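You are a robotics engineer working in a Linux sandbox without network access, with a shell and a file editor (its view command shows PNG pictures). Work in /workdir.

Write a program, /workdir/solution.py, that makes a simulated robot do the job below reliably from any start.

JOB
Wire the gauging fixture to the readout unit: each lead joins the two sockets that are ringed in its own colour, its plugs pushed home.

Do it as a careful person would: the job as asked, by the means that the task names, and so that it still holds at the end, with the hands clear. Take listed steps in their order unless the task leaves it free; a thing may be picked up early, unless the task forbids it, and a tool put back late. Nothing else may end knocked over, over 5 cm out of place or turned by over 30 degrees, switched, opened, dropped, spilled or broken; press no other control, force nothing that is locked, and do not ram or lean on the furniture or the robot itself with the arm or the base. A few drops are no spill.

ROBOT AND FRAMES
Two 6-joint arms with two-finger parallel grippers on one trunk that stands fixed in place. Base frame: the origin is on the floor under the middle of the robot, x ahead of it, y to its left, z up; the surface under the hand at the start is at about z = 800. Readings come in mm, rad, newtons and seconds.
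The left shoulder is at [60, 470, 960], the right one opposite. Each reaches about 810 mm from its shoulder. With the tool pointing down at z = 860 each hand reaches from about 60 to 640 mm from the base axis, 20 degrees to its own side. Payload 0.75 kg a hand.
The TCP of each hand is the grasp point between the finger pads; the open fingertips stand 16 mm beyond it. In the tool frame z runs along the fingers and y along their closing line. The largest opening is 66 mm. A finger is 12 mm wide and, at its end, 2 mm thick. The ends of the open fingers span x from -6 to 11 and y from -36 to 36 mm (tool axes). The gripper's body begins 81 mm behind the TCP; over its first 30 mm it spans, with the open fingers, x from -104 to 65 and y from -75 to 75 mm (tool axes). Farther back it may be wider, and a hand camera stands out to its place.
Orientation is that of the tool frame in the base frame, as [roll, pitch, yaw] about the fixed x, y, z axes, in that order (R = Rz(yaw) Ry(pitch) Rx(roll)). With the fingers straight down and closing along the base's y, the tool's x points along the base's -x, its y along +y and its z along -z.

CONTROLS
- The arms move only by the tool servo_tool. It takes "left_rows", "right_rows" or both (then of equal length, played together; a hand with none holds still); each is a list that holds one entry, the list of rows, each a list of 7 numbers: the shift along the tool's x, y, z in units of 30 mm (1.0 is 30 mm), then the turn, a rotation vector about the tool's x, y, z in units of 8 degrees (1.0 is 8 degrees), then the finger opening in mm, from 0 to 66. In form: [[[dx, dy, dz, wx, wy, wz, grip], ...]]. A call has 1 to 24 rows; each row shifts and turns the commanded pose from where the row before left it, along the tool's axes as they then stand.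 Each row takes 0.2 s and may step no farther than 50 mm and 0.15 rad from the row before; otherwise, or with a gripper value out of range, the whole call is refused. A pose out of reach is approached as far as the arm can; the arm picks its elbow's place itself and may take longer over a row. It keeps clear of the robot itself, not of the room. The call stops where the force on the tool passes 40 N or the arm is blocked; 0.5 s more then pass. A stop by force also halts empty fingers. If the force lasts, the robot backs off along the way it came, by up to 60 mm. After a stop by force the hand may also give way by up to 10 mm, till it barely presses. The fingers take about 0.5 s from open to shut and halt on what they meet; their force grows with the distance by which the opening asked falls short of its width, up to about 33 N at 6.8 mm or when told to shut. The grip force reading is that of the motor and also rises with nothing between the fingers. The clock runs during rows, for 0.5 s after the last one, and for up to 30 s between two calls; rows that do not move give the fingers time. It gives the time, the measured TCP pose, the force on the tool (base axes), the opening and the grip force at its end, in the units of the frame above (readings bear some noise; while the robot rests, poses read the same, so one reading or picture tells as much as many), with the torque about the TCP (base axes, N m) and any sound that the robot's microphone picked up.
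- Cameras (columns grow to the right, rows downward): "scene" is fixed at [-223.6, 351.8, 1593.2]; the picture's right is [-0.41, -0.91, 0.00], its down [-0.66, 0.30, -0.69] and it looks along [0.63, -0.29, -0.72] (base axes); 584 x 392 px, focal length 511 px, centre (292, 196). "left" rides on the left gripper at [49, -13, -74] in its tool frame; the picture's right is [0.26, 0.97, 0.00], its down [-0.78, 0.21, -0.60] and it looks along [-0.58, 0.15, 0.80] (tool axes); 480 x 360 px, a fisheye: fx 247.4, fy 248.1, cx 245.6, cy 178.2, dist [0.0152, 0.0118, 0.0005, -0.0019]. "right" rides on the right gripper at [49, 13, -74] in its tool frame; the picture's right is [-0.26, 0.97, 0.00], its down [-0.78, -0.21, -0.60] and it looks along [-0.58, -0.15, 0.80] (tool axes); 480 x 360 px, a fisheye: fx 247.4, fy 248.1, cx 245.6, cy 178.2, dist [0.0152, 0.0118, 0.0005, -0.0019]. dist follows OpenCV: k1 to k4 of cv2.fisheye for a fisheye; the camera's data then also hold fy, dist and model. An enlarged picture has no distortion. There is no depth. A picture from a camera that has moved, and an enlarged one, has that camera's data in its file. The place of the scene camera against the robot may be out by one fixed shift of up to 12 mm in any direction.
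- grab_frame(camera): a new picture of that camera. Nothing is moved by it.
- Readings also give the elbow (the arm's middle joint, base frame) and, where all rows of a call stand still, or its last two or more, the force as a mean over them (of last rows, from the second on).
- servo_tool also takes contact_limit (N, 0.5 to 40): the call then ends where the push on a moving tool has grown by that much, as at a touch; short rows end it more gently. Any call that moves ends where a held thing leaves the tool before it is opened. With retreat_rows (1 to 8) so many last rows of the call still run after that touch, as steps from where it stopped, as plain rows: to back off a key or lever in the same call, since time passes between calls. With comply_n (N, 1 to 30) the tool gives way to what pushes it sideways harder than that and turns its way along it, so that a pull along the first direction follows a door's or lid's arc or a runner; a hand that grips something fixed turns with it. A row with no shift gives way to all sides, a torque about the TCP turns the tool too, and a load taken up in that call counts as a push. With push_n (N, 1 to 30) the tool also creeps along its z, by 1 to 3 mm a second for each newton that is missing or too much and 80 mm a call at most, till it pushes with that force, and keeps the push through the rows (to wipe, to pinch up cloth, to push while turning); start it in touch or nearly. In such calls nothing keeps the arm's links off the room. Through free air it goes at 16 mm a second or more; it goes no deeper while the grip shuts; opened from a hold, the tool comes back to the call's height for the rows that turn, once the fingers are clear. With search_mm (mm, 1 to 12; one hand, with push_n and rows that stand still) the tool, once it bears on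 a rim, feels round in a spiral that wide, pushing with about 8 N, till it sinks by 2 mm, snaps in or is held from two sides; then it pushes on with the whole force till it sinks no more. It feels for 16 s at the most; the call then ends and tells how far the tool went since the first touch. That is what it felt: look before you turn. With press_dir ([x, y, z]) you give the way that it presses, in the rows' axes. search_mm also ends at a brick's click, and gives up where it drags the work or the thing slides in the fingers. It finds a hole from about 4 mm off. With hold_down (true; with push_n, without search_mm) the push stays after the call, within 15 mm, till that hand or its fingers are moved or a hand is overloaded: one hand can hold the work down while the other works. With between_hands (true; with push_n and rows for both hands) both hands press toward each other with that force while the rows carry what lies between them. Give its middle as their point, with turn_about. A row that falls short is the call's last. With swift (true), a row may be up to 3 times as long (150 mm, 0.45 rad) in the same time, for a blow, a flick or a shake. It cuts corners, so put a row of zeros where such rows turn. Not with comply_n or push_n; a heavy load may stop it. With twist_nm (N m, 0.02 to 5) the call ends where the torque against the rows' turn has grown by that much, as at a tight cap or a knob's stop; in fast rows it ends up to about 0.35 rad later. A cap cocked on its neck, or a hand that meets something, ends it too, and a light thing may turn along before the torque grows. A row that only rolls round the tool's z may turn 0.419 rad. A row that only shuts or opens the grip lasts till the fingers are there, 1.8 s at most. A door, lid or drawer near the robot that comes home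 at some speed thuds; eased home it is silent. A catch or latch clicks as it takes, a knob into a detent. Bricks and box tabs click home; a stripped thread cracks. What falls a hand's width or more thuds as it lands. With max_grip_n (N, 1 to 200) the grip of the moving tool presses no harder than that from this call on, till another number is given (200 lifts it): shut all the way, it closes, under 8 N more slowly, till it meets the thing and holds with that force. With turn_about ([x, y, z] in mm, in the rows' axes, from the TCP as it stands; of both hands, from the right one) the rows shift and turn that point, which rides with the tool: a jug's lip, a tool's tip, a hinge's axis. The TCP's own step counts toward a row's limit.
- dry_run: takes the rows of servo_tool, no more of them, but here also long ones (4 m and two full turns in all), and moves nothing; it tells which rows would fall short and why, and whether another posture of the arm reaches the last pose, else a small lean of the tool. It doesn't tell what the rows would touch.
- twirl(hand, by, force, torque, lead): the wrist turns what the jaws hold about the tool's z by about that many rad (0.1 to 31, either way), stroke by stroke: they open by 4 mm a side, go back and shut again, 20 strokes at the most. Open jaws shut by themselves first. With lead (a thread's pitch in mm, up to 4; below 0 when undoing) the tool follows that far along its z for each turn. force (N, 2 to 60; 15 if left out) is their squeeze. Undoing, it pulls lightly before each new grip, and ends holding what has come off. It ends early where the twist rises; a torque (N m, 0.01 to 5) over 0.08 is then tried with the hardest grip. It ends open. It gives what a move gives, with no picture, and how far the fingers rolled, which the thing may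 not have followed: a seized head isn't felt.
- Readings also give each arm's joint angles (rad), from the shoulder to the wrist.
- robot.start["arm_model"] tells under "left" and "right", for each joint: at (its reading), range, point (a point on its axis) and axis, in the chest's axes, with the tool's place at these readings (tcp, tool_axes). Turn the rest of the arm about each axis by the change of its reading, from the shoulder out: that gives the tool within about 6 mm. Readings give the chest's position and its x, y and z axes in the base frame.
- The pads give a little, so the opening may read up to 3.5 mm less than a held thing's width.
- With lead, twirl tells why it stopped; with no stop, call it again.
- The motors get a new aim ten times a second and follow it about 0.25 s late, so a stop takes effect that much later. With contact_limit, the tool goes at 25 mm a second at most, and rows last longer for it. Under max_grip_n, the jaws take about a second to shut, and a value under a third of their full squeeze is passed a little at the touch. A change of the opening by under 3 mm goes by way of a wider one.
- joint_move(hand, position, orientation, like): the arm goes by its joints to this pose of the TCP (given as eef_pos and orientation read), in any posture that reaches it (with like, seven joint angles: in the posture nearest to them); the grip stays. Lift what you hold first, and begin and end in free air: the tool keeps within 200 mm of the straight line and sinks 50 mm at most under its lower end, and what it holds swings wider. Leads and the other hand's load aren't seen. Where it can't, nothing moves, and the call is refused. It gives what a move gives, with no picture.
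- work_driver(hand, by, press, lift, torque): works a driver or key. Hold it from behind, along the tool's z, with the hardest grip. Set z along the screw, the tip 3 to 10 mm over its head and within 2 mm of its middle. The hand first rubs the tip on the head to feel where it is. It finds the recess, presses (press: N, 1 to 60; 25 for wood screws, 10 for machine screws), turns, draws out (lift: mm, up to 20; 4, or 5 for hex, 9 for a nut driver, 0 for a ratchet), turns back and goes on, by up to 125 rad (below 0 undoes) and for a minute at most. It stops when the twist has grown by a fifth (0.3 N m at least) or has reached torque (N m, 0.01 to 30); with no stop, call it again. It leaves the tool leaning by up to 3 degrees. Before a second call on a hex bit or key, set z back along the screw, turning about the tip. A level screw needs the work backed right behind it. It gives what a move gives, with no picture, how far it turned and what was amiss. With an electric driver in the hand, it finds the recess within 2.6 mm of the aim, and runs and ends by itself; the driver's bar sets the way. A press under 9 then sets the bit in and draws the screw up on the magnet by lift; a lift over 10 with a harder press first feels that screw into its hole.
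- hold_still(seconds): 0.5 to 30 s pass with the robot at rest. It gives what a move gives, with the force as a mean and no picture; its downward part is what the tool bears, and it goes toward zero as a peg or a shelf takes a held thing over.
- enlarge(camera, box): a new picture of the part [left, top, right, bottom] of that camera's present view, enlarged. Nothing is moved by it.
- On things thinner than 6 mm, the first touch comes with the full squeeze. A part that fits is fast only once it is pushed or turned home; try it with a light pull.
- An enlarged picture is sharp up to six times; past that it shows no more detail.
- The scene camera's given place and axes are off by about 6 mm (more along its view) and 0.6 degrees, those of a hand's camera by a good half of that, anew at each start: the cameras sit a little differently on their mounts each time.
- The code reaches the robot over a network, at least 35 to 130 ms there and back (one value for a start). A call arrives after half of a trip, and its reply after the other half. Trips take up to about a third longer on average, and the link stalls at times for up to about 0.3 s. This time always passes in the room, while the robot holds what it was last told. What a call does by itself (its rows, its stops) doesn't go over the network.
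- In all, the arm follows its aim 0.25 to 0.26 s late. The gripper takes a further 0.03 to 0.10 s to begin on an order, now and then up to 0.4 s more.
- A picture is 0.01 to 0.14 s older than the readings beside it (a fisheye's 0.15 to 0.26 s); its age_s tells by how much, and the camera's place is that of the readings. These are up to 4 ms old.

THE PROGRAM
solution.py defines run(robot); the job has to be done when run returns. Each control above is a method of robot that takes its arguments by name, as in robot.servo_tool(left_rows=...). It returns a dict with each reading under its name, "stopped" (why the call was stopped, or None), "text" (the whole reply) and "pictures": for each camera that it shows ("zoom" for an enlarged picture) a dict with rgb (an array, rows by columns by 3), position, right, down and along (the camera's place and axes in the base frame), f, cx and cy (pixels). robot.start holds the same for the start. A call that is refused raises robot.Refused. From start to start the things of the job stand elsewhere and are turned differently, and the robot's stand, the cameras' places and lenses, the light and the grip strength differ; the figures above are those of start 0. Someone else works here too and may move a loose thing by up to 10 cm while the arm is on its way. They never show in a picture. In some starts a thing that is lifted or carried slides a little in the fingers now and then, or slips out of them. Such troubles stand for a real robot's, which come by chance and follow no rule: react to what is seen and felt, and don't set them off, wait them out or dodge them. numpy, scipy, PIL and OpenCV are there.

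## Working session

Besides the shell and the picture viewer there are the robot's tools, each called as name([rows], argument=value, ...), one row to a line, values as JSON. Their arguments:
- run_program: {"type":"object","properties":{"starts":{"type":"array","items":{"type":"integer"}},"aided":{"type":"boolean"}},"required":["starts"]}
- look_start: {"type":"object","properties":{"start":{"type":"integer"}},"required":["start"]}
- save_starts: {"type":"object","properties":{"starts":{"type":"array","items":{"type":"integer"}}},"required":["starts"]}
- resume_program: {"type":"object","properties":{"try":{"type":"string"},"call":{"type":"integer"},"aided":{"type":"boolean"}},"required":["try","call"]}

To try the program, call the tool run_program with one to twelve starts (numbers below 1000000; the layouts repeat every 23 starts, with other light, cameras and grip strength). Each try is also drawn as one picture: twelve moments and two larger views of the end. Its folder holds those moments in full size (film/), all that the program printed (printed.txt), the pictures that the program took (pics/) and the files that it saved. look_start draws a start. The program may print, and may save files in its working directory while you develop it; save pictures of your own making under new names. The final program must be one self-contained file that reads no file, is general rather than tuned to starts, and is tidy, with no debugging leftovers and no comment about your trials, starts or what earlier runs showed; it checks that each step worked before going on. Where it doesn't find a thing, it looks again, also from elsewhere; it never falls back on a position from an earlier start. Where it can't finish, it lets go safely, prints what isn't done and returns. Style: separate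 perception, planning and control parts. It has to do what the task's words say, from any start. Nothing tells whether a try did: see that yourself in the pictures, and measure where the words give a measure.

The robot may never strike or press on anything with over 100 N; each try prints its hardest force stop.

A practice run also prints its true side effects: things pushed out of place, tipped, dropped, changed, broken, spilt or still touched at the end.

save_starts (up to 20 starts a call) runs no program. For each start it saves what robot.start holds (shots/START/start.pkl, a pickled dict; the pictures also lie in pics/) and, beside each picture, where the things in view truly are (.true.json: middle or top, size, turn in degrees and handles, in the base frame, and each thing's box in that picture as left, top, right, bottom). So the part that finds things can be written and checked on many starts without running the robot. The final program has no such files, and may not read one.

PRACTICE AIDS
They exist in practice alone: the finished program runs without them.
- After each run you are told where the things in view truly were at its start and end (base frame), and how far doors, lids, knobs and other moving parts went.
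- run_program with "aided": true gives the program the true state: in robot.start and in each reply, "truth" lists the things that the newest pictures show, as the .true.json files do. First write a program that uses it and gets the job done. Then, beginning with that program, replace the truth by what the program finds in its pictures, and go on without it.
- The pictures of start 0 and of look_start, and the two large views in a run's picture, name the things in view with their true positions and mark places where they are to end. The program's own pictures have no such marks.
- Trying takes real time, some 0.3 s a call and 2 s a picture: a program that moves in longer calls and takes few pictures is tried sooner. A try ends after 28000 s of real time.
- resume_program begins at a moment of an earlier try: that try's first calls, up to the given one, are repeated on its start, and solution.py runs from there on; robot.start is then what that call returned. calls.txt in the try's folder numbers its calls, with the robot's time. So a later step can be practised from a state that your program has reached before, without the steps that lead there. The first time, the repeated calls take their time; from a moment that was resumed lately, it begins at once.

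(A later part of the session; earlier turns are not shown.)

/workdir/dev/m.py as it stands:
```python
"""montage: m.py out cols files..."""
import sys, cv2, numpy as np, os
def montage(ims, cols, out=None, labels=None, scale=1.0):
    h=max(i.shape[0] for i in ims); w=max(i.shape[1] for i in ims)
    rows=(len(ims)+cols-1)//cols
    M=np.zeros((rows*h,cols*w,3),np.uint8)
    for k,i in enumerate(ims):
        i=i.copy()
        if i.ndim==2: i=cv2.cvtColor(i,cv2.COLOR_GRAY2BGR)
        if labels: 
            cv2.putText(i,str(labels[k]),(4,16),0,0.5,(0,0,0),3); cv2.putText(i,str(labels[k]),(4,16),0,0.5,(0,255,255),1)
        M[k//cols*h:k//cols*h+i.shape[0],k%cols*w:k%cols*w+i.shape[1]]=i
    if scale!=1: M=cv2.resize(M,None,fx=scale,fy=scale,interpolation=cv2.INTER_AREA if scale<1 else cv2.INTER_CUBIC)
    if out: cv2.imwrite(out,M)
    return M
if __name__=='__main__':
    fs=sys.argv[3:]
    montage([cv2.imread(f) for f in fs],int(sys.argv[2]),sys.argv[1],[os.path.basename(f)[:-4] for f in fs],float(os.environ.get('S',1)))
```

run_program(starts=[1035,1036,1037,1040,1041,1042,1043,1045,1046,1047,1048])

```text
start 1035: the program ran to its end; ended at 477 s after 245 calls; force stops 0; side effects: none; picture: runs/047_start1035/film.png
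truly, at the start (base frame, mm): green lead middle [251.0, 151.0, 802.0]; green plug middle [247.0, 400.0, 806.0], turned 0.0 degrees; green plug middle [248.0, -97.0, 806.0], turned -180.0 degrees; red lead middle [295.0, 120.0, 803.0]; red plug middle [292.0, 364.0, 806.0], turned 0.0 degrees; red plug middle [292.0, -124.0, 806.0], turned 180.0 degrees; blue lead middle [325.0, 120.0, 803.0]; blue plug middle [321.0, 369.0, 806.0], turned 0.0 degrees; blue plug middle [321.0, -129.0, 806.0], turned 180.0 degrees; yellow lead middle [364.0, 147.0, 803.0]; yellow plug middle [357.0, 390.0, 806.0], turned 1.0 degrees; yellow plug middle [364.0, -97.0, 806.0], turned -179.0 degrees; dial arm middle [588.0, 316.0, 925.0], turned to -0.0 degrees (shut 0.0, open 100.0); drill bush middle [334.0, -240.0, 815.0], turned -90.0 degrees; drill bush middle [370.0, -240.0, 815.0], turned -90.0 degrees; drill bush middle [406.0, -240.0, 815.0], turned -90.0 degrees
truly, at the end (base frame, mm): green lead middle [355.0, 90.0, 857.0]; green plug middle [428.0, 235.0, 881.0], turned -52.0 degrees; green plug middle [378.0, -75.0, 830.0], turned -99.0 degrees; red lead middle [357.0, 139.0, 868.0]; red plug middle [428.0, 315.0, 881.0], turned -53.0 degrees; red plug middle [378.0, -35.0, 830.0], turned -91.0 degrees; blue lead middle [359.0, 88.0, 856.0]; blue plug middle [428.0, 195.0, 881.0], turned -66.0 degrees; blue plug middle [378.0, 5.0, 830.0], turned -87.0 degrees; yellow lead middle [386.0, 153.0, 868.0]; yellow plug middle [428.0, 275.0, 881.0], turned 19.0 degrees; yellow plug middle [378.0, 45.0, 830.0], turned 93.0 degrees; shaft blank middle [274.0, -480.0, 819.0], turned 90.0 degrees; bush plate middle [338.0, -480.0, 806.0], turned -89.0 degrees; vee block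 middle [332.0, -685.0, 815.0], turned -12.0 degrees; 8 mm GO ring gauge middle [535.0, 515.0, 805.0], turned -103.0 degrees
truly, parts that move: dial arm turns from 0 (shut) to 100 (open) degrees: -0 at the start, -0 to -0 on the way, -0 at the end; dial needle turns from 0 (shut) to 576 (open) degrees: -0.1 at the start, -0.1 to -0.1 on the way, -0.1 at the end; dial plunger slides from 0 (shut) to 8 (open) mm: -0 at the start, -0 to -0 on the way, -0 at the end; right bench drawer slides from 0 (shut) to 340 (open) mm: 0 at the start, 0 to 0 on the way, 0 at the end
All four leads are connected.

start 1036: the program ran to its end; ended at 491 s after 254 calls; force stops 0; side effects: none; picture: runs/047_start1036/film.png
truly, at the start (base frame, mm): green lead middle [312.0, 63.0, 802.0]; green plug middle [307.0, 312.0, 806.0], turned 0.0 degrees; green plug middle [311.0, -186.0, 806.0], turned -180.0 degrees; red lead middle [345.0, 70.0, 803.0]; red plug middle [342.0, 314.0, 806.0], turned 0.0 degrees; red plug middle [342.0, -174.0, 806.0], turned 180.0 degrees; blue lead middle [375.0, 70.0, 803.0]; blue plug middle [371.0, 319.0, 806.0], turned 0.0 degrees; blue plug middle [371.0, -179.0, 806.0], turned 180.0 degrees; yellow lead middle [410.0, 75.0, 803.0]; yellow plug middle [406.0, 319.0, 806.0], turned 0.0 degrees; yellow plug middle [407.0, -169.0, 806.0], turned -180.0 degrees; dial arm middle [638.0, 266.0, 925.0], turned to -0.0 degrees (shut 0.0, open 100.0); drill bush middle [384.0, -290.0, 815.0], turned -90.0 degrees; drill bush middle [420.0, -290.0, 815.0], turned -90.0 degrees; drill bush middle [456.0, -290.0, 815.0], turned -90.0 degrees
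truly, at the end (base frame, mm): green lead middle [407.0, 34.0, 850.0]; green plug middle [478.0, 185.0, 881.0], turned 11.0 degrees; green plug middle [428.0, -125.0, 830.0], turned -93.0 degrees; red lead middle [416.0, 95.0, 836.0]; red plug middle [478.0, 265.0, 881.0], turned -63.0 degrees; red plug middle [428.0, -85.0, 830.0], turned -91.0 degrees; blue lead middle [441.0, 48.0, 879.0]; blue plug middle [478.0, 145.0, 881.0], turned -45.0 degrees; blue plug middle [428.0, -45.0, 830.0], turned -81.0 degrees; yellow lead middle [436.0, 105.0, 848.0]; yellow plug middle [478.0, 225.0, 881.0], turned 24.0 degrees; yellow plug middle [427.0, -5.0, 831.0], turned 46.0 degrees; shaft blank middle [324.0, -530.0, 819.0], turned 90.0 degrees; bush plate middle [388.0, -530.0, 806.0], turned -88.0 degrees; drill bush middle [384.0, -326.0, 815.0], turned -90.0 degrees; thumb nut middle [323.0, -330.0, 807.0], turned -90.0 degrees
truly, parts that move: dial arm turns from 0 (shut) to 100 (open) degrees: -0 at the start, -0 to -0 on the way, -0 at the end; dial needle turns from 0 (shut) to 576 (open) degrees: -0.1 at the start, -0.1 to -0.1 on the way, -0.1 at the end; dial plunger slides from 0 (shut) to 8 (open) mm: -0 at the start, -0 to -0 on the way, -0 at the end
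All four leads are connected.

start 1037: the program ran to its end; ended at 518 s after 266 calls; force stops 0; side effects: none; picture: runs/047_start1037/film.png
truly, at the start (base frame, mm): green lead middle [257.0, 59.0, 802.0]; green plug middle [257.0, 308.0, 806.0], turned -1.0 degrees; green plug middle [250.0, -189.0, 806.0], turned 179.0 degrees; red lead middle [293.0, 4.0, 803.0]; red plug middle [292.0, 248.0, 806.0], turned 0.0 degrees; red plug middle [288.0, -240.0, 806.0], turned 180.0 degrees; blue lead middle [313.0, 100.0, 803.0]; blue plug middle [306.0, 349.0, 806.0], turned 1.0 degrees; blue plug middle [313.0, -149.0, 806.0], turned -179.0 degrees; yellow lead middle [362.0, 110.0, 803.0]; yellow plug middle [357.0, 354.0, 806.0], turned 0.0 degrees; yellow plug middle [359.0, -133.0, 806.0], turned -180.0 degrees; dial arm middle [588.0, 266.0, 925.0], turned to -0.0 degrees (shut 0.0, open 100.0); dial plunger middle [575.0, 270.0, 874.0], slid to -0.0 (shut 0.0, open 8.0); 8 mm GO ring gauge middle [535.0, 465.0, 805.0], turned -103.0 degrees; drill bush middle [334.0, -290.0, 815.0], turned -90.0 degrees
truly, at the end (base frame, mm): green lead middle [353.0, 28.0, 869.0]; green plug middle [428.0, 185.0, 881.0], turned -48.0 degrees; green plug middle [378.0, -125.0, 830.0], turned -91.0 degrees; red lead middle [354.0, 87.0, 869.0]; red plug middle [428.0, 265.0, 881.0], turned 145.0 degrees; red plug middle [378.0, -85.0, 830.0], turned -88.0 degrees; blue lead middle [347.0, 67.0, 843.0]; blue plug middle [428.0, 145.0, 881.0], turned 48.0 degrees; blue plug middle [378.0, -45.0, 830.0], turned -88.0 degrees; yellow lead middle [383.0, 113.0, 865.0]; yellow plug middle [428.0, 225.0, 881.0], turned -52.0 degrees;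 yellow plug middle [378.0, -5.0, 830.0], turned 121.0 degrees; shaft blank middle [274.0, -530.0, 819.0], turned 90.0 degrees; bush plate middle [338.0, -530.0, 806.0], turned -89.0 degrees; drill bush middle [334.0, -326.0, 815.0], turned -90.0 degrees; drill bush middle [370.0, -326.0, 815.0], turned -90.0 degrees
truly, parts that move: dial arm turns from 0 (shut) to 100 (open) degrees: -0 at the start, -0 to -0 on the way, -0 at the end; dial plunger slides from 0 (shut) to 8 (open) mm: -0 at the start, -0 to -0 on the way, -0 at the end; dial needle turns from 0 (shut) to 576 (open) degrees: -0.1 at the start, -0.1 to -0.1 on the way, -0.1 at the end
All four leads are connected.

start 1040: the program ran to its end; ended at 477 s after 246 calls; force stops 0; side effects: none; picture: runs/047_start1040/film.png
truly, at the start (base frame, mm): green lead middle [260.0, 21.0, 802.0]; green plug middle [255.0, 270.0, 806.0], turned 0.0 degrees; green plug middle [258.0, -227.0, 806.0], turned -180.0 degrees; red lead middle [295.0, 20.0, 803.0]; red plug middle [292.0, 264.0, 806.0], turned 0.0 degrees; red plug middle [292.0, -224.0, 806.0], turned 180.0 degrees; blue lead middle [325.0, 20.0, 803.0]; blue plug middle [321.0, 269.0, 806.0], turned 0.0 degrees; blue plug middle [321.0, -229.0, 806.0], turned 180.0 degrees; yellow lead middle [362.0, 54.0, 803.0]; yellow plug middle [357.0, 298.0, 806.0], turned 0.0 degrees; yellow plug middle [360.0, -189.0, 806.0], turned -180.0 degrees; dial arm middle [588.0, 216.0, 925.0], turned to -0.0 degrees (shut 0.0, open 100.0); dial plunger middle [575.0, 220.0, 874.0], slid to -0.0 (shut 0.0, open 8.0); drill bush middle [334.0, -340.0, 815.0], turned -90.0 degrees; drill bush middle [370.0, -340.0, 815.0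], turned -90.0 degrees
truly, at the end (base frame, mm): green lead middle [361.0, -15.0, 860.0]; green plug middle [428.0, 134.0, 881.0], turned -56.0 degrees; green plug middle [378.0, -175.0, 830.0], turned -91.0 degrees; red lead middle [360.0, 37.0, 862.0]; red plug middle [428.0, 214.0, 882.0], turned -45.0 degrees; red plug middle [378.0, -135.0, 830.0], turned -93.0 degrees; blue lead middle [372.0, 0.0, 847.0]; blue plug middle [428.0, 95.0, 881.0], turned 5.0 degrees; blue plug middle [378.0, -95.0, 830.0], turned -91.0 degrees; yellow lead middle [385.0, 52.0, 876.0]; yellow plug middle [428.0, 174.0, 881.0], turned -9.0 degrees; yellow plug middle [378.0, -55.0, 830.0], turned 139.0 degrees; shaft blank middle [274.0, -580.0, 819.0], turned 90.0 degrees; bush plate middle [338.0, -580.0, 806.0], turned -89.0 degrees; drill bush middle [334.0, -376.0, 815.0], turned -90.0 degrees; drill bush middle [370.0, -376.0, 815.0], turned -90.0 degrees
truly, parts that move: dial arm turns from 0 (shut) to 100 (open) degrees: -0 at the start, -0 to -0 on the way, -0 at the end; dial plunger slides from 0 (shut) to 8 (open) mm: -0 at the start, -0 to -0 on the way, -0 at the end; dial needle turns from 0 (shut) to 576 (open) degrees: -0.1 at the start, -0.1 to -0.1 on the way, -0.1 at the end
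All four leads are connected.

start 1041: the program ran to its end; ended at 517 s after 266 calls; force stops 0; side effects: none; picture: runs/047_start1041/film.png
truly, at the start (base frame, mm): green lead middle [275.0, -59.0, 802.0]; green plug middle [260.0, 189.0, 806.0], turned 3.0 degrees; green plug middle [286.0, -307.0, 806.0], turned -176.0 degrees; red lead middle [300.0, 20.0, 803.0]; red plug middle [292.0, 263.0, 806.0], turned 0.0 degrees; red plug middle [311.0, -224.0, 806.0], turned -178.0 degrees; blue lead middle [325.0, 20.0, 803.0]; blue plug middle [323.0, 269.0, 806.0], turned 180.0 degrees; blue plug middle [325.0, -229.0, 806.0], turned 1.0 degrees; yellow lead middle [366.0, 11.0, 803.0]; yellow plug middle [365.0, 255.0, 806.0], turned -1.0 degrees; yellow plug middle [359.0, -233.0, 806.0], turned 179.0 degrees; drill bush middle [334.0, -340.0, 815.0], turned -90.0 degrees; drill bush middle [370.0, -340.0, 815.0], turned -90.0 degrees; drill bush middle [406.0, -340.0, 815.0], turned -90.0 degrees; drill bush middle [334.0, -376.0, 815.0], turned -90.0 degrees
truly, at the end (base frame, mm): green lead middle [375.0, -31.0, 870.0]; green plug middle [428.0, 134.0, 881.0], turned 16.0 degrees; green plug middle [377.0, -175.0, 831.0], turned -78.0 degrees; red lead middle [367.0, 39.0, 855.0]; red plug middle [428.0, 214.0, 881.0], turned -51.0 degrees; red plug middle [378.0, -134.0, 830.0], turned -93.0 degrees; blue lead middle [377.0, -36.0, 845.0]; blue plug middle [428.0, 94.0, 882.0], turned -43.0 degrees; blue plug middle [378.0, -95.0, 830.0], turned -82.0 degrees; yellow lead middle [402.0, 41.0, 881.0]; yellow plug middle [428.0, 175.0, 881.0], turned -24.0 degrees; yellow plug middle [378.0, -55.0, 831.0], turned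 54.0 degrees; shaft blank middle [274.0, -580.0, 819.0], turned 90.0 degrees; bush plate middle [338.0, -580.0, 806.0], turned -89.0 degrees; drill bush middle [334.0, -376.0, 815.0], turned -90.0 degrees; drill bush middle [370.0, -376.0, 815.0], turned -90.0 degrees
truly, parts that move: dial arm turns from 0 (shut) to 100 (open) degrees: -0 at the start, -0 to -0 on the way, -0 at the end; dial plunger slides from 0 (shut) to 8 (open) mm: -0 at the start, -0 to -0 on the way, -0 at the end; dial needle turns from 0 (shut) to 576 (open) degrees: -0.1 at the start, -0.1 to -0.1 on the way, -0.1 at the end; right bench drawer slides from 0 (shut) to 340 (open) mm: 0 at the start, 0 to 0 on the way, 0 at the end
All four leads are connected.

start 1042: the program ran to its end; ended at 488 s after 240 calls; force stops 0; side effects: none; picture: runs/047_start1042/film.png
truly, at the start (base frame, mm): green lead middle [281.0, 102.0, 803.0]; green plug middle [297.0, 350.0, 806.0], turned -6.0 degrees; green plug middle [260.0, -146.0, 806.0], turned 174.0 degrees; red lead middle [286.0, 19.0, 803.0]; red plug middle [259.0, 259.0, 806.0], turned 15.0 degrees; red plug middle [282.0, -225.0, 806.0], turned 179.0 degrees; blue lead middle [325.0, 20.0, 803.0]; blue plug middle [321.0, 269.0, 806.0], turned 0.0 degrees; blue plug middle [321.0, -229.0, 806.0], turned 180.0 degrees; yellow lead middle [362.0, 29.0, 803.0]; yellow plug middle [360.0, 273.0, 806.0], turned 0.0 degrees; yellow plug middle [357.0, -214.0, 806.0], turned 180.0 degrees; drill bush middle [370.0, -340.0, 815.0], turned -90.0 degrees; drill bush middle [406.0, -340.0, 815.0], turned -90.0 degrees; drill bush middle [334.0, -340.0, 815.0], turned -90.0 degrees; drill bush middle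 [370.0, -376.0, 815.0], turned -90.0 degrees
truly, at the end (base frame, mm): green lead middle [347.0, -16.0, 858.0]; green plug middle [428.0, 135.0, 881.0], turned -49.0 degrees; green plug middle [378.0, -175.0, 830.0], turned -87.0 degrees; red lead middle [363.0, 41.0, 865.0]; red plug middle [428.0, 216.0, 882.0], turned -52.0 degrees; red plug middle [378.0, -135.0, 830.0], turned -91.0 degrees; blue lead middle [406.0, -6.0, 876.0]; blue plug middle [428.0, 95.0, 881.0], turned -11.0 degrees; blue plug middle [378.0, -95.0, 831.0], turned -78.0 degrees; yellow lead middle [380.0, 48.0, 852.0]; yellow plug middle [428.0, 175.0, 881.0], turned -44.0 degrees; yellow plug middle [378.0, -55.0, 830.0], turned 81.0 degrees; shaft blank middle [274.0, -580.0, 819.0], turned 90.0 degrees; bush plate middle [338.0, -580.0, 806.0], turned -89.0 degrees; drill bush middle [334.0, -376.0, 815.0], turned -90.0 degrees; drill bush middle [370.0, -376.0, 815.0], turned -90.0 degrees
truly, parts that move: dial arm turns from 0 (shut) to 100 (open) degrees: -0 at the start, -0 to -0 on the way, -0 at the end; dial needle turns from 0 (shut) to 576 (open) degrees: -0.1 at the start, -0.1 to -0.1 on the way, -0.1 at the end; dial plunger slides from 0 (shut) to 8 (open) mm: -0 at the start, -0 to -0 on the way, -0 at the end; right bench drawer slides from 0 (shut) to 340 (open) mm: 0 at the start, 0 to 0 on the way, 0 at the end
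All four leads are connected.

start 1043: the program ran to its end; ended at 513 s after 264 calls; force stops 0; side effects: none; picture: runs/047_start1043/film.png
truly, at the start (base frame, mm): green lead middle [253.0, -5.0, 802.0]; green plug middle [245.0, 244.0, 806.0], turned 1.0 degrees; green plug middle [254.0, -254.0, 806.0], turned -179.0 degrees; red lead middle [342.0, 29.0, 803.0]; red plug middle [284.0, 266.0, 806.0], turned 8.0 degrees; red plug middle [394.0, -207.0, 806.0], turned -175.0 degrees; blue lead middle [322.0, 70.0, 803.0]; blue plug middle [321.0, 319.0, 806.0], turned 0.0 degrees; blue plug middle [321.0, -179.0, 806.0], turned 180.0 degrees; yellow lead middle [354.0, 70.0, 803.0]; yellow plug middle [350.0, 314.0, 806.0], turned 0.0 degrees; yellow plug middle [350.0, -173.0, 806.0], turned -180.0 degrees; dial arm middle [588.0, 266.0, 925.0], turned to -0.0 degrees (shut 0.0, open 100.0); dial plunger middle [575.0, 270.0, 874.0], slid to -0.0 (shut 0.0, open 8.0); drill bush middle [334.0, -290.0, 815.0], turned -90.0 degrees; drill bush middle [370.0, -290.0, 815.0], turned -90.0 degrees
truly, at the end (base frame, mm): green lead middle [357.0, 33.0, 854.0]; green plug middle [428.0, 185.0, 881.0], turned -59.0 degrees; green plug middle [378.0, -125.0, 830.0], turned -94.0 degrees; red lead middle [374.0, 83.0, 850.0]; red plug middle [428.0, 264.0, 882.0], turned 18.0 degrees; red plug middle [378.0, -85.0, 830.0], turned -93.0 degrees; blue lead middle [387.0, 44.0, 877.0]; blue plug middle [428.0, 145.0, 881.0], turned -58.0 degrees; blue plug middle [378.0, -45.0, 830.0], turned -90.0 degrees; yellow lead middle [375.0, 93.0, 868.0]; yellow plug middle [428.0, 225.0, 881.0], turned -80.0 degrees; yellow plug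 middle [378.0, -5.0, 830.0], turned -84.0 degrees; shaft blank middle [274.0, -530.0, 819.0], turned 90.0 degrees; bush plate middle [338.0, -530.0, 806.0], turned -89.0 degrees; drill bush middle [334.0, -326.0, 815.0], turned -90.0 degrees; drill bush middle [370.0, -326.0, 815.0], turned -90.0 degrees
truly, parts that move: dial arm turns from 0 (shut) to 100 (open) degrees: -0 at the start, -0 to -0 on the way, -0 at the end; dial plunger slides from 0 (shut) to 8 (open) mm: -0 at the start, -0 to -0 on the way, -0 at the end; dial needle turns from 0 (shut) to 576 (open) degrees: -0.1 at the start, -0.1 to -0.1 on the way, -0.1 at the end; right bench drawer slides from 0 (shut) to 340 (open) mm: 0 at the start, 0 to 0 on the way, 0 at the end
All four leads are connected.

start 1045: the program ran to its end; ended at 480 s after 248 calls; force stops 0; side effects: none; picture: runs/047_start1045/film.png
truly, at the start (base frame, mm): green lead middle [310.0, 10.0, 802.0]; green plug middle [312.0, 259.0, 806.0], turned -1.0 degrees; green plug middle [301.0, -238.0, 806.0], turned 179.0 degrees; red lead middle [323.0, -91.0, 803.0]; red plug middle [337.0, 153.0, 806.0], turned -4.0 degrees; red plug middle [302.0, -334.0, 806.0], turned 176.0 degrees; blue lead middle [364.0, -27.0, 803.0]; blue plug middle [366.0, 222.0, 806.0], turned -1.0 degrees; blue plug middle [355.0, -275.0, 806.0], turned 179.0 degrees; yellow lead middle [399.0, -29.0, 803.0]; yellow plug middle [401.0, 215.0, 806.0], turned -1.0 degrees; yellow plug middle [389.0, -272.0, 806.0], turned 178.0 degrees; drill bush middle [384.0, -390.0, 815.0], turned -90.0 degrees; drill bush middle [420.0, -390.0, 815.0], turned -90.0 degrees; drill bush middle [456.0, -390.0, 815.0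], turned -90.0 degrees; drill bush middle [384.0, -426.0, 815.0], turned -90.0 degrees
truly, at the end (base frame, mm): green lead middle [384.0, -67.0, 870.0]; green plug middle [478.0, 85.0, 881.0], turned -64.0 degrees; green plug middle [428.0, -225.0, 830.0], turned -84.0 degrees; red lead middle [408.0, -11.0, 879.0]; red plug middle [478.0, 165.0, 881.0], turned 161.0 degrees; red plug middle [428.0, -184.0, 830.0], turned -91.0 degrees; blue lead middle [459.0, -57.0, 882.0]; blue plug middle [478.0, 44.0, 881.0], turned -42.0 degrees; blue plug middle [428.0, -145.0, 831.0], turned -82.0 degrees; yellow lead middle [418.0, -7.0, 861.0]; yellow plug middle [478.0, 125.0, 881.0], turned -116.0 degrees; yellow plug middle [428.0, -105.0, 830.0], turned -88.0 degrees; drill bush middle [384.0, -426.0, 815.0], turned -90.0 degrees; thumb nut middle [323.0, -430.0, 807.0], turned -90.0 degrees; drill bush middle [420.0, -426.0, 815.0], turned -90.0 degrees; drill bush middle [384.0, -390.0, 815.0], turned -90.0 degrees
truly, parts that move: dial needle turns from 0 (shut) to 576 (open) degrees: -0.1 at the start, -0.1 to -0.1 on the way, -0.1 at the end; dial arm turns from 0 (shut) to 100 (open) degrees: -0 at the start, -0 to -0 on the way, -0 at the end; dial plunger slides from 0 (shut) to 8 (open) mm: -0 at the start, -0 to -0 on the way, -0 at the end; right bench drawer slides from 0 (shut) to 340 (open) mm: 0 at the start, 0 to 0 on the way, 0 at the end
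All four leads are connected.

start 1046: the program ran to its end; ended at 504 s after 264 calls; force stops 0; side effects: none; picture: runs/047_start1046/film.png
truly, at the start (base frame, mm): green lead middle [251.0, 60.0, 802.0]; green plug middle [251.0, 309.0, 806.0], turned -1.0 degrees; green plug middle [244.0, -188.0, 806.0], turned 179.0 degrees; red lead middle [295.0, 70.0, 803.0]; red plug middle [292.0, 314.0, 806.0], turned 0.0 degrees; red plug middle [292.0, -174.0, 806.0], turned 180.0 degrees; blue lead middle [325.0, 70.0, 803.0]; blue plug middle [321.0, 319.0, 806.0], turned 0.0 degrees; blue plug middle [321.0, -179.0, 806.0], turned 180.0 degrees; yellow lead middle [360.0, 82.0, 803.0]; yellow plug middle [360.0, 326.0, 806.0], turned -1.0 degrees; yellow plug middle [352.0, -161.0, 806.0], turned 179.0 degrees; dial arm middle [588.0, 266.0, 925.0], turned to -0.0 degrees (shut 0.0, open 100.0); drill bush middle [334.0, -290.0, 815.0], turned -90.0 degrees; drill bush middle [370.0, -290.0, 815.0], turned -90.0 degrees; drill bush middle [406.0, -290.0, 815.0], turned -90.0 degrees
truly, at the end (base frame, mm): green lead middle [361.0, 36.0, 854.0]; green plug middle [428.0, 184.0, 882.0], turned -54.0 degrees; green plug middle [378.0, -125.0, 830.0], turned -90.0 degrees; red lead middle [360.0, 87.0, 858.0]; red plug middle [428.0, 264.0, 882.0], turned -55.0 degrees; red plug middle [378.0, -85.0, 830.0], turned -93.0 degrees; blue lead middle [369.0, 47.0, 873.0]; blue plug middle [428.0, 144.0, 881.0], turned -68.0 degrees; blue plug middle [378.0, -45.0, 830.0], turned -90.0 degrees; yellow lead middle [397.0, 96.0, 875.0]; yellow plug middle [428.0, 225.0, 881.0], turned -34.0 degrees; yellow plug middle [378.0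, -5.0, 830.0], turned -90.0 degrees; shaft blank middle [274.0, -530.0, 819.0], turned 90.0 degrees; bush plate middle [338.0, -530.0, 806.0], turned -88.0 degrees; drill bush middle [334.0, -326.0, 815.0], turned -90.0 degrees; drill bush middle [370.0, -326.0, 815.0], turned -90.0 degrees
truly, parts that move: dial arm turns from 0 (shut) to 100 (open) degrees: -0 at the start, -0 to -0 on the way, -0 at the end; dial needle turns from 0 (shut) to 576 (open) degrees: -0.1 at the start, -0.1 to -0.1 on the way, -0.1 at the end; dial plunger slides from 0 (shut) to 8 (open) mm: -0 at the start, -0 to -0 on the way, -0 at the end
All four leads are connected.

start 1047: the program ran to its end; ended at 478 s after 244 calls; force stops 0; side effects: none; picture: runs/047_start1047/film.png
truly, at the start (base frame, mm): green lead middle [304.0, -31.0, 802.0]; green plug middle [295.0, 218.0, 806.0], turned 1.0 degrees; green plug middle [305.0, -279.0, 806.0], turned -179.0 degrees; red lead middle [342.0, -18.0, 803.0]; red plug middle [335.0, 226.0, 806.0], turned 1.0 degrees; red plug middle [341.0, -261.0, 806.0], turned -179.0 degrees; blue lead middle [362.0, -128.0, 803.0]; blue plug middle [376.0, 121.0, 806.0], turned -4.0 degrees; blue plug middle [340.0, -375.0, 806.0], turned 176.0 degrees; yellow lead middle [395.0, -48.0, 803.0]; yellow plug middle [406.0, 196.0, 806.0], turned -4.0 degrees; yellow plug middle [376.0, -290.0, 806.0], turned 176.0 degrees; dial arm middle [638.0, 166.0, 925.0], turned to -0.0 degrees (shut 0.0, open 100.0); drill bush middle [384.0, -390.0, 815.0], turned -90.0 degrees; drill bush middle [420.0, -390.0, 815.0], turned -90.0 degrees; drill bush middle [384.0, -426.0, 815.0], turned -90.0 degrees
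truly, at the end (base frame, mm): green lead middle [392.0, -54.0, 845.0]; green plug middle [478.0, 85.0, 881.0], turned -84.0 degrees; green plug middle [428.0, -225.0, 830.0], turned -91.0 degrees; red lead middle [410.0, -12.0, 868.0]; red plug middle [478.0, 165.0, 881.0], turned -55.0 degrees; red plug middle [428.0, -185.0, 830.0], turned -91.0 degrees; blue lead middle [413.0, -85.0, 852.0]; blue plug middle [478.0, 44.0, 882.0], turned 136.0 degrees; blue plug middle [428.0, -145.0, 830.0], turned -91.0 degrees; yellow lead middle [416.0, 1.0, 850.0]; yellow plug middle [478.0, 124.0, 881.0], turned -132.0 degrees; yellow plug middle [428.0, -105.0, 830.0], turned -87.0 degrees; drill bush middle [384.0, -426.0, 815.0], turned -90.0 degrees; thumb nut middle [323.0, -430.0, 807.0], turned -90.0 degrees; drill bush middle [420.0, -426.0, 815.0], turned -90.0 degrees; drill bush middle [384.0, -390.0, 815.0], turned -90.0 degrees
truly, parts that move: dial arm turns from 0 (shut) to 100 (open) degrees: -0 at the start, -0 to -0 on the way, -0 at the end; dial needle turns from 0 (shut) to 576 (open) degrees: -0.1 at the start, -0.1 to -0.1 on the way, -0.1 at the end; dial plunger slides from 0 (shut) to 8 (open) mm: -0 at the start, -0 to -0 on the way, -0 at the end; right bench drawer slides from 0 (shut) to 340 (open) mm: 0 at the start, 0 to 0 on the way, 0 at the end
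All four leads are connected.

start 1048: the program ran to its end; ended at 494 s after 254 calls; force stops 0; side effects: none; picture: runs/047_start1048/film.png
truly, at the start (base frame, mm): green lead middle [263.0, 79.0, 802.0]; green plug middle [260.0, 328.0, 806.0], turned 0.0 degrees; green plug middle [259.0, -169.0, 806.0], turned 180.0 degrees; red lead middle [335.0, 151.0, 804.0]; red plug middle [371.0, 390.0, 806.0], turned -4.0 degrees; red plug middle [286.0, -87.0, 806.0], turned 171.0 degrees; blue lead middle [312.0, 73.0, 803.0]; blue plug middle [299.0, 322.0, 806.0], turned 2.0 degrees; blue plug middle [318.0, -176.0, 806.0], turned -178.0 degrees; yellow lead middle [356.0, 72.0, 802.0]; yellow plug middle [333.0, 314.0, 806.0], turned 10.0 degrees; yellow plug middle [357.0, -171.0, 806.0], turned -179.0 degrees; drill bush middle [334.0, -290.0, 815.0], turned -90.0 degrees; drill bush middle [370.0, -290.0, 815.0], turned -90.0 degrees; drill bush middle [406.0, -290.0, 815.0], turned -90.0 degrees; drill bush middle [334.0, -326.0, 815.0], turned -90.0 degrees
truly, at the end (base frame, mm): green lead middle [377.0, 31.0, 872.0]; green plug middle [428.0, 185.0, 881.0], turned 8.0 degrees; green plug middle [378.0, -125.0, 830.0], turned -91.0 degrees; red lead middle [358.0, 90.0, 838.0]; red plug middle [428.0, 264.0, 881.0], turned -25.0 degrees; red plug middle [378.0, -85.0, 830.0], turned -91.0 degrees; blue lead middle [356.0, 57.0, 842.0]; blue plug middle [428.0, 145.0, 881.0], turned 73.0 degrees; blue plug middle [378.0, -45.0, 830.0], turned -92.0 degrees; yellow lead middle [372.0, 104.0, 859.0]; yellow plug middle [428.0, 225.0, 881.0], turned 82.0 degrees; yellow plug middle [378.0, -5.0, 830.0], turned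 -84.0 degrees; shaft blank middle [274.0, -530.0, 819.0], turned 90.0 degrees; bush plate middle [338.0, -530.0, 806.0], turned -88.0 degrees; drill bush middle [334.0, -326.0, 815.0], turned -90.0 degrees; drill bush middle [370.0, -326.0, 815.0], turned -90.0 degrees
truly, parts that move: dial arm turns from 0 (shut) to 100 (open) degrees: -0 at the start, -0 to -0 on the way, -0 at the end; dial needle turns from 0 (shut) to 576 (open) degrees: -0.1 at the start, -0.1 to -0.1 on the way, -0.1 at the end; dial plunger slides from 0 (shut) to 8 (open) mm: -0 at the start, -0 to -0 on the way, -0 at the end
All four leads are connected.
```

```bash
cd /workdir && md5sum solution.py runs/047_start1048/solution.py && F=""; for s in 1036 1041 1046; do F="$F $(ls runs/047_start$s/pics/*zoom.png | tail -2 | tr '\n' ' ')"; done; python dev/m.py view/a.png 3 $(echo $F | awk '{print $2,$4,$6,$1,$3,$5}'); cat runs/04[67]_start*/printed.txt | sort | uniq -c
```

```text
7dee13a9642594069f08b920d90b82af  solution.py
7dee13a9642594069f08b920d90b82af  runs/047_start1048/solution.py
     23 All four leads are connected.
```

View /workdir/view/a.png

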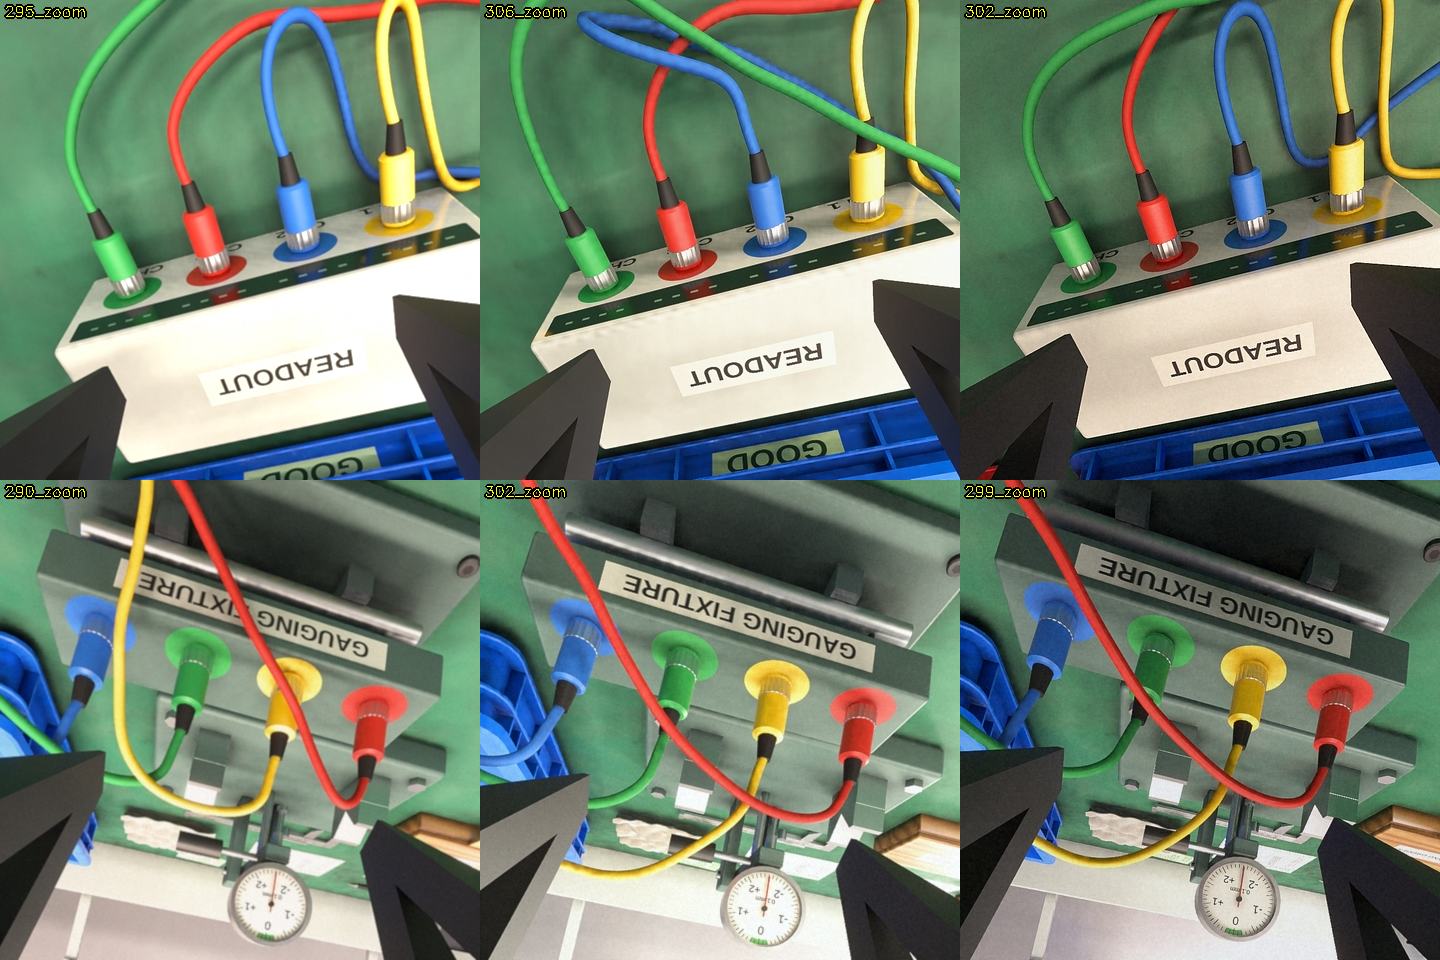

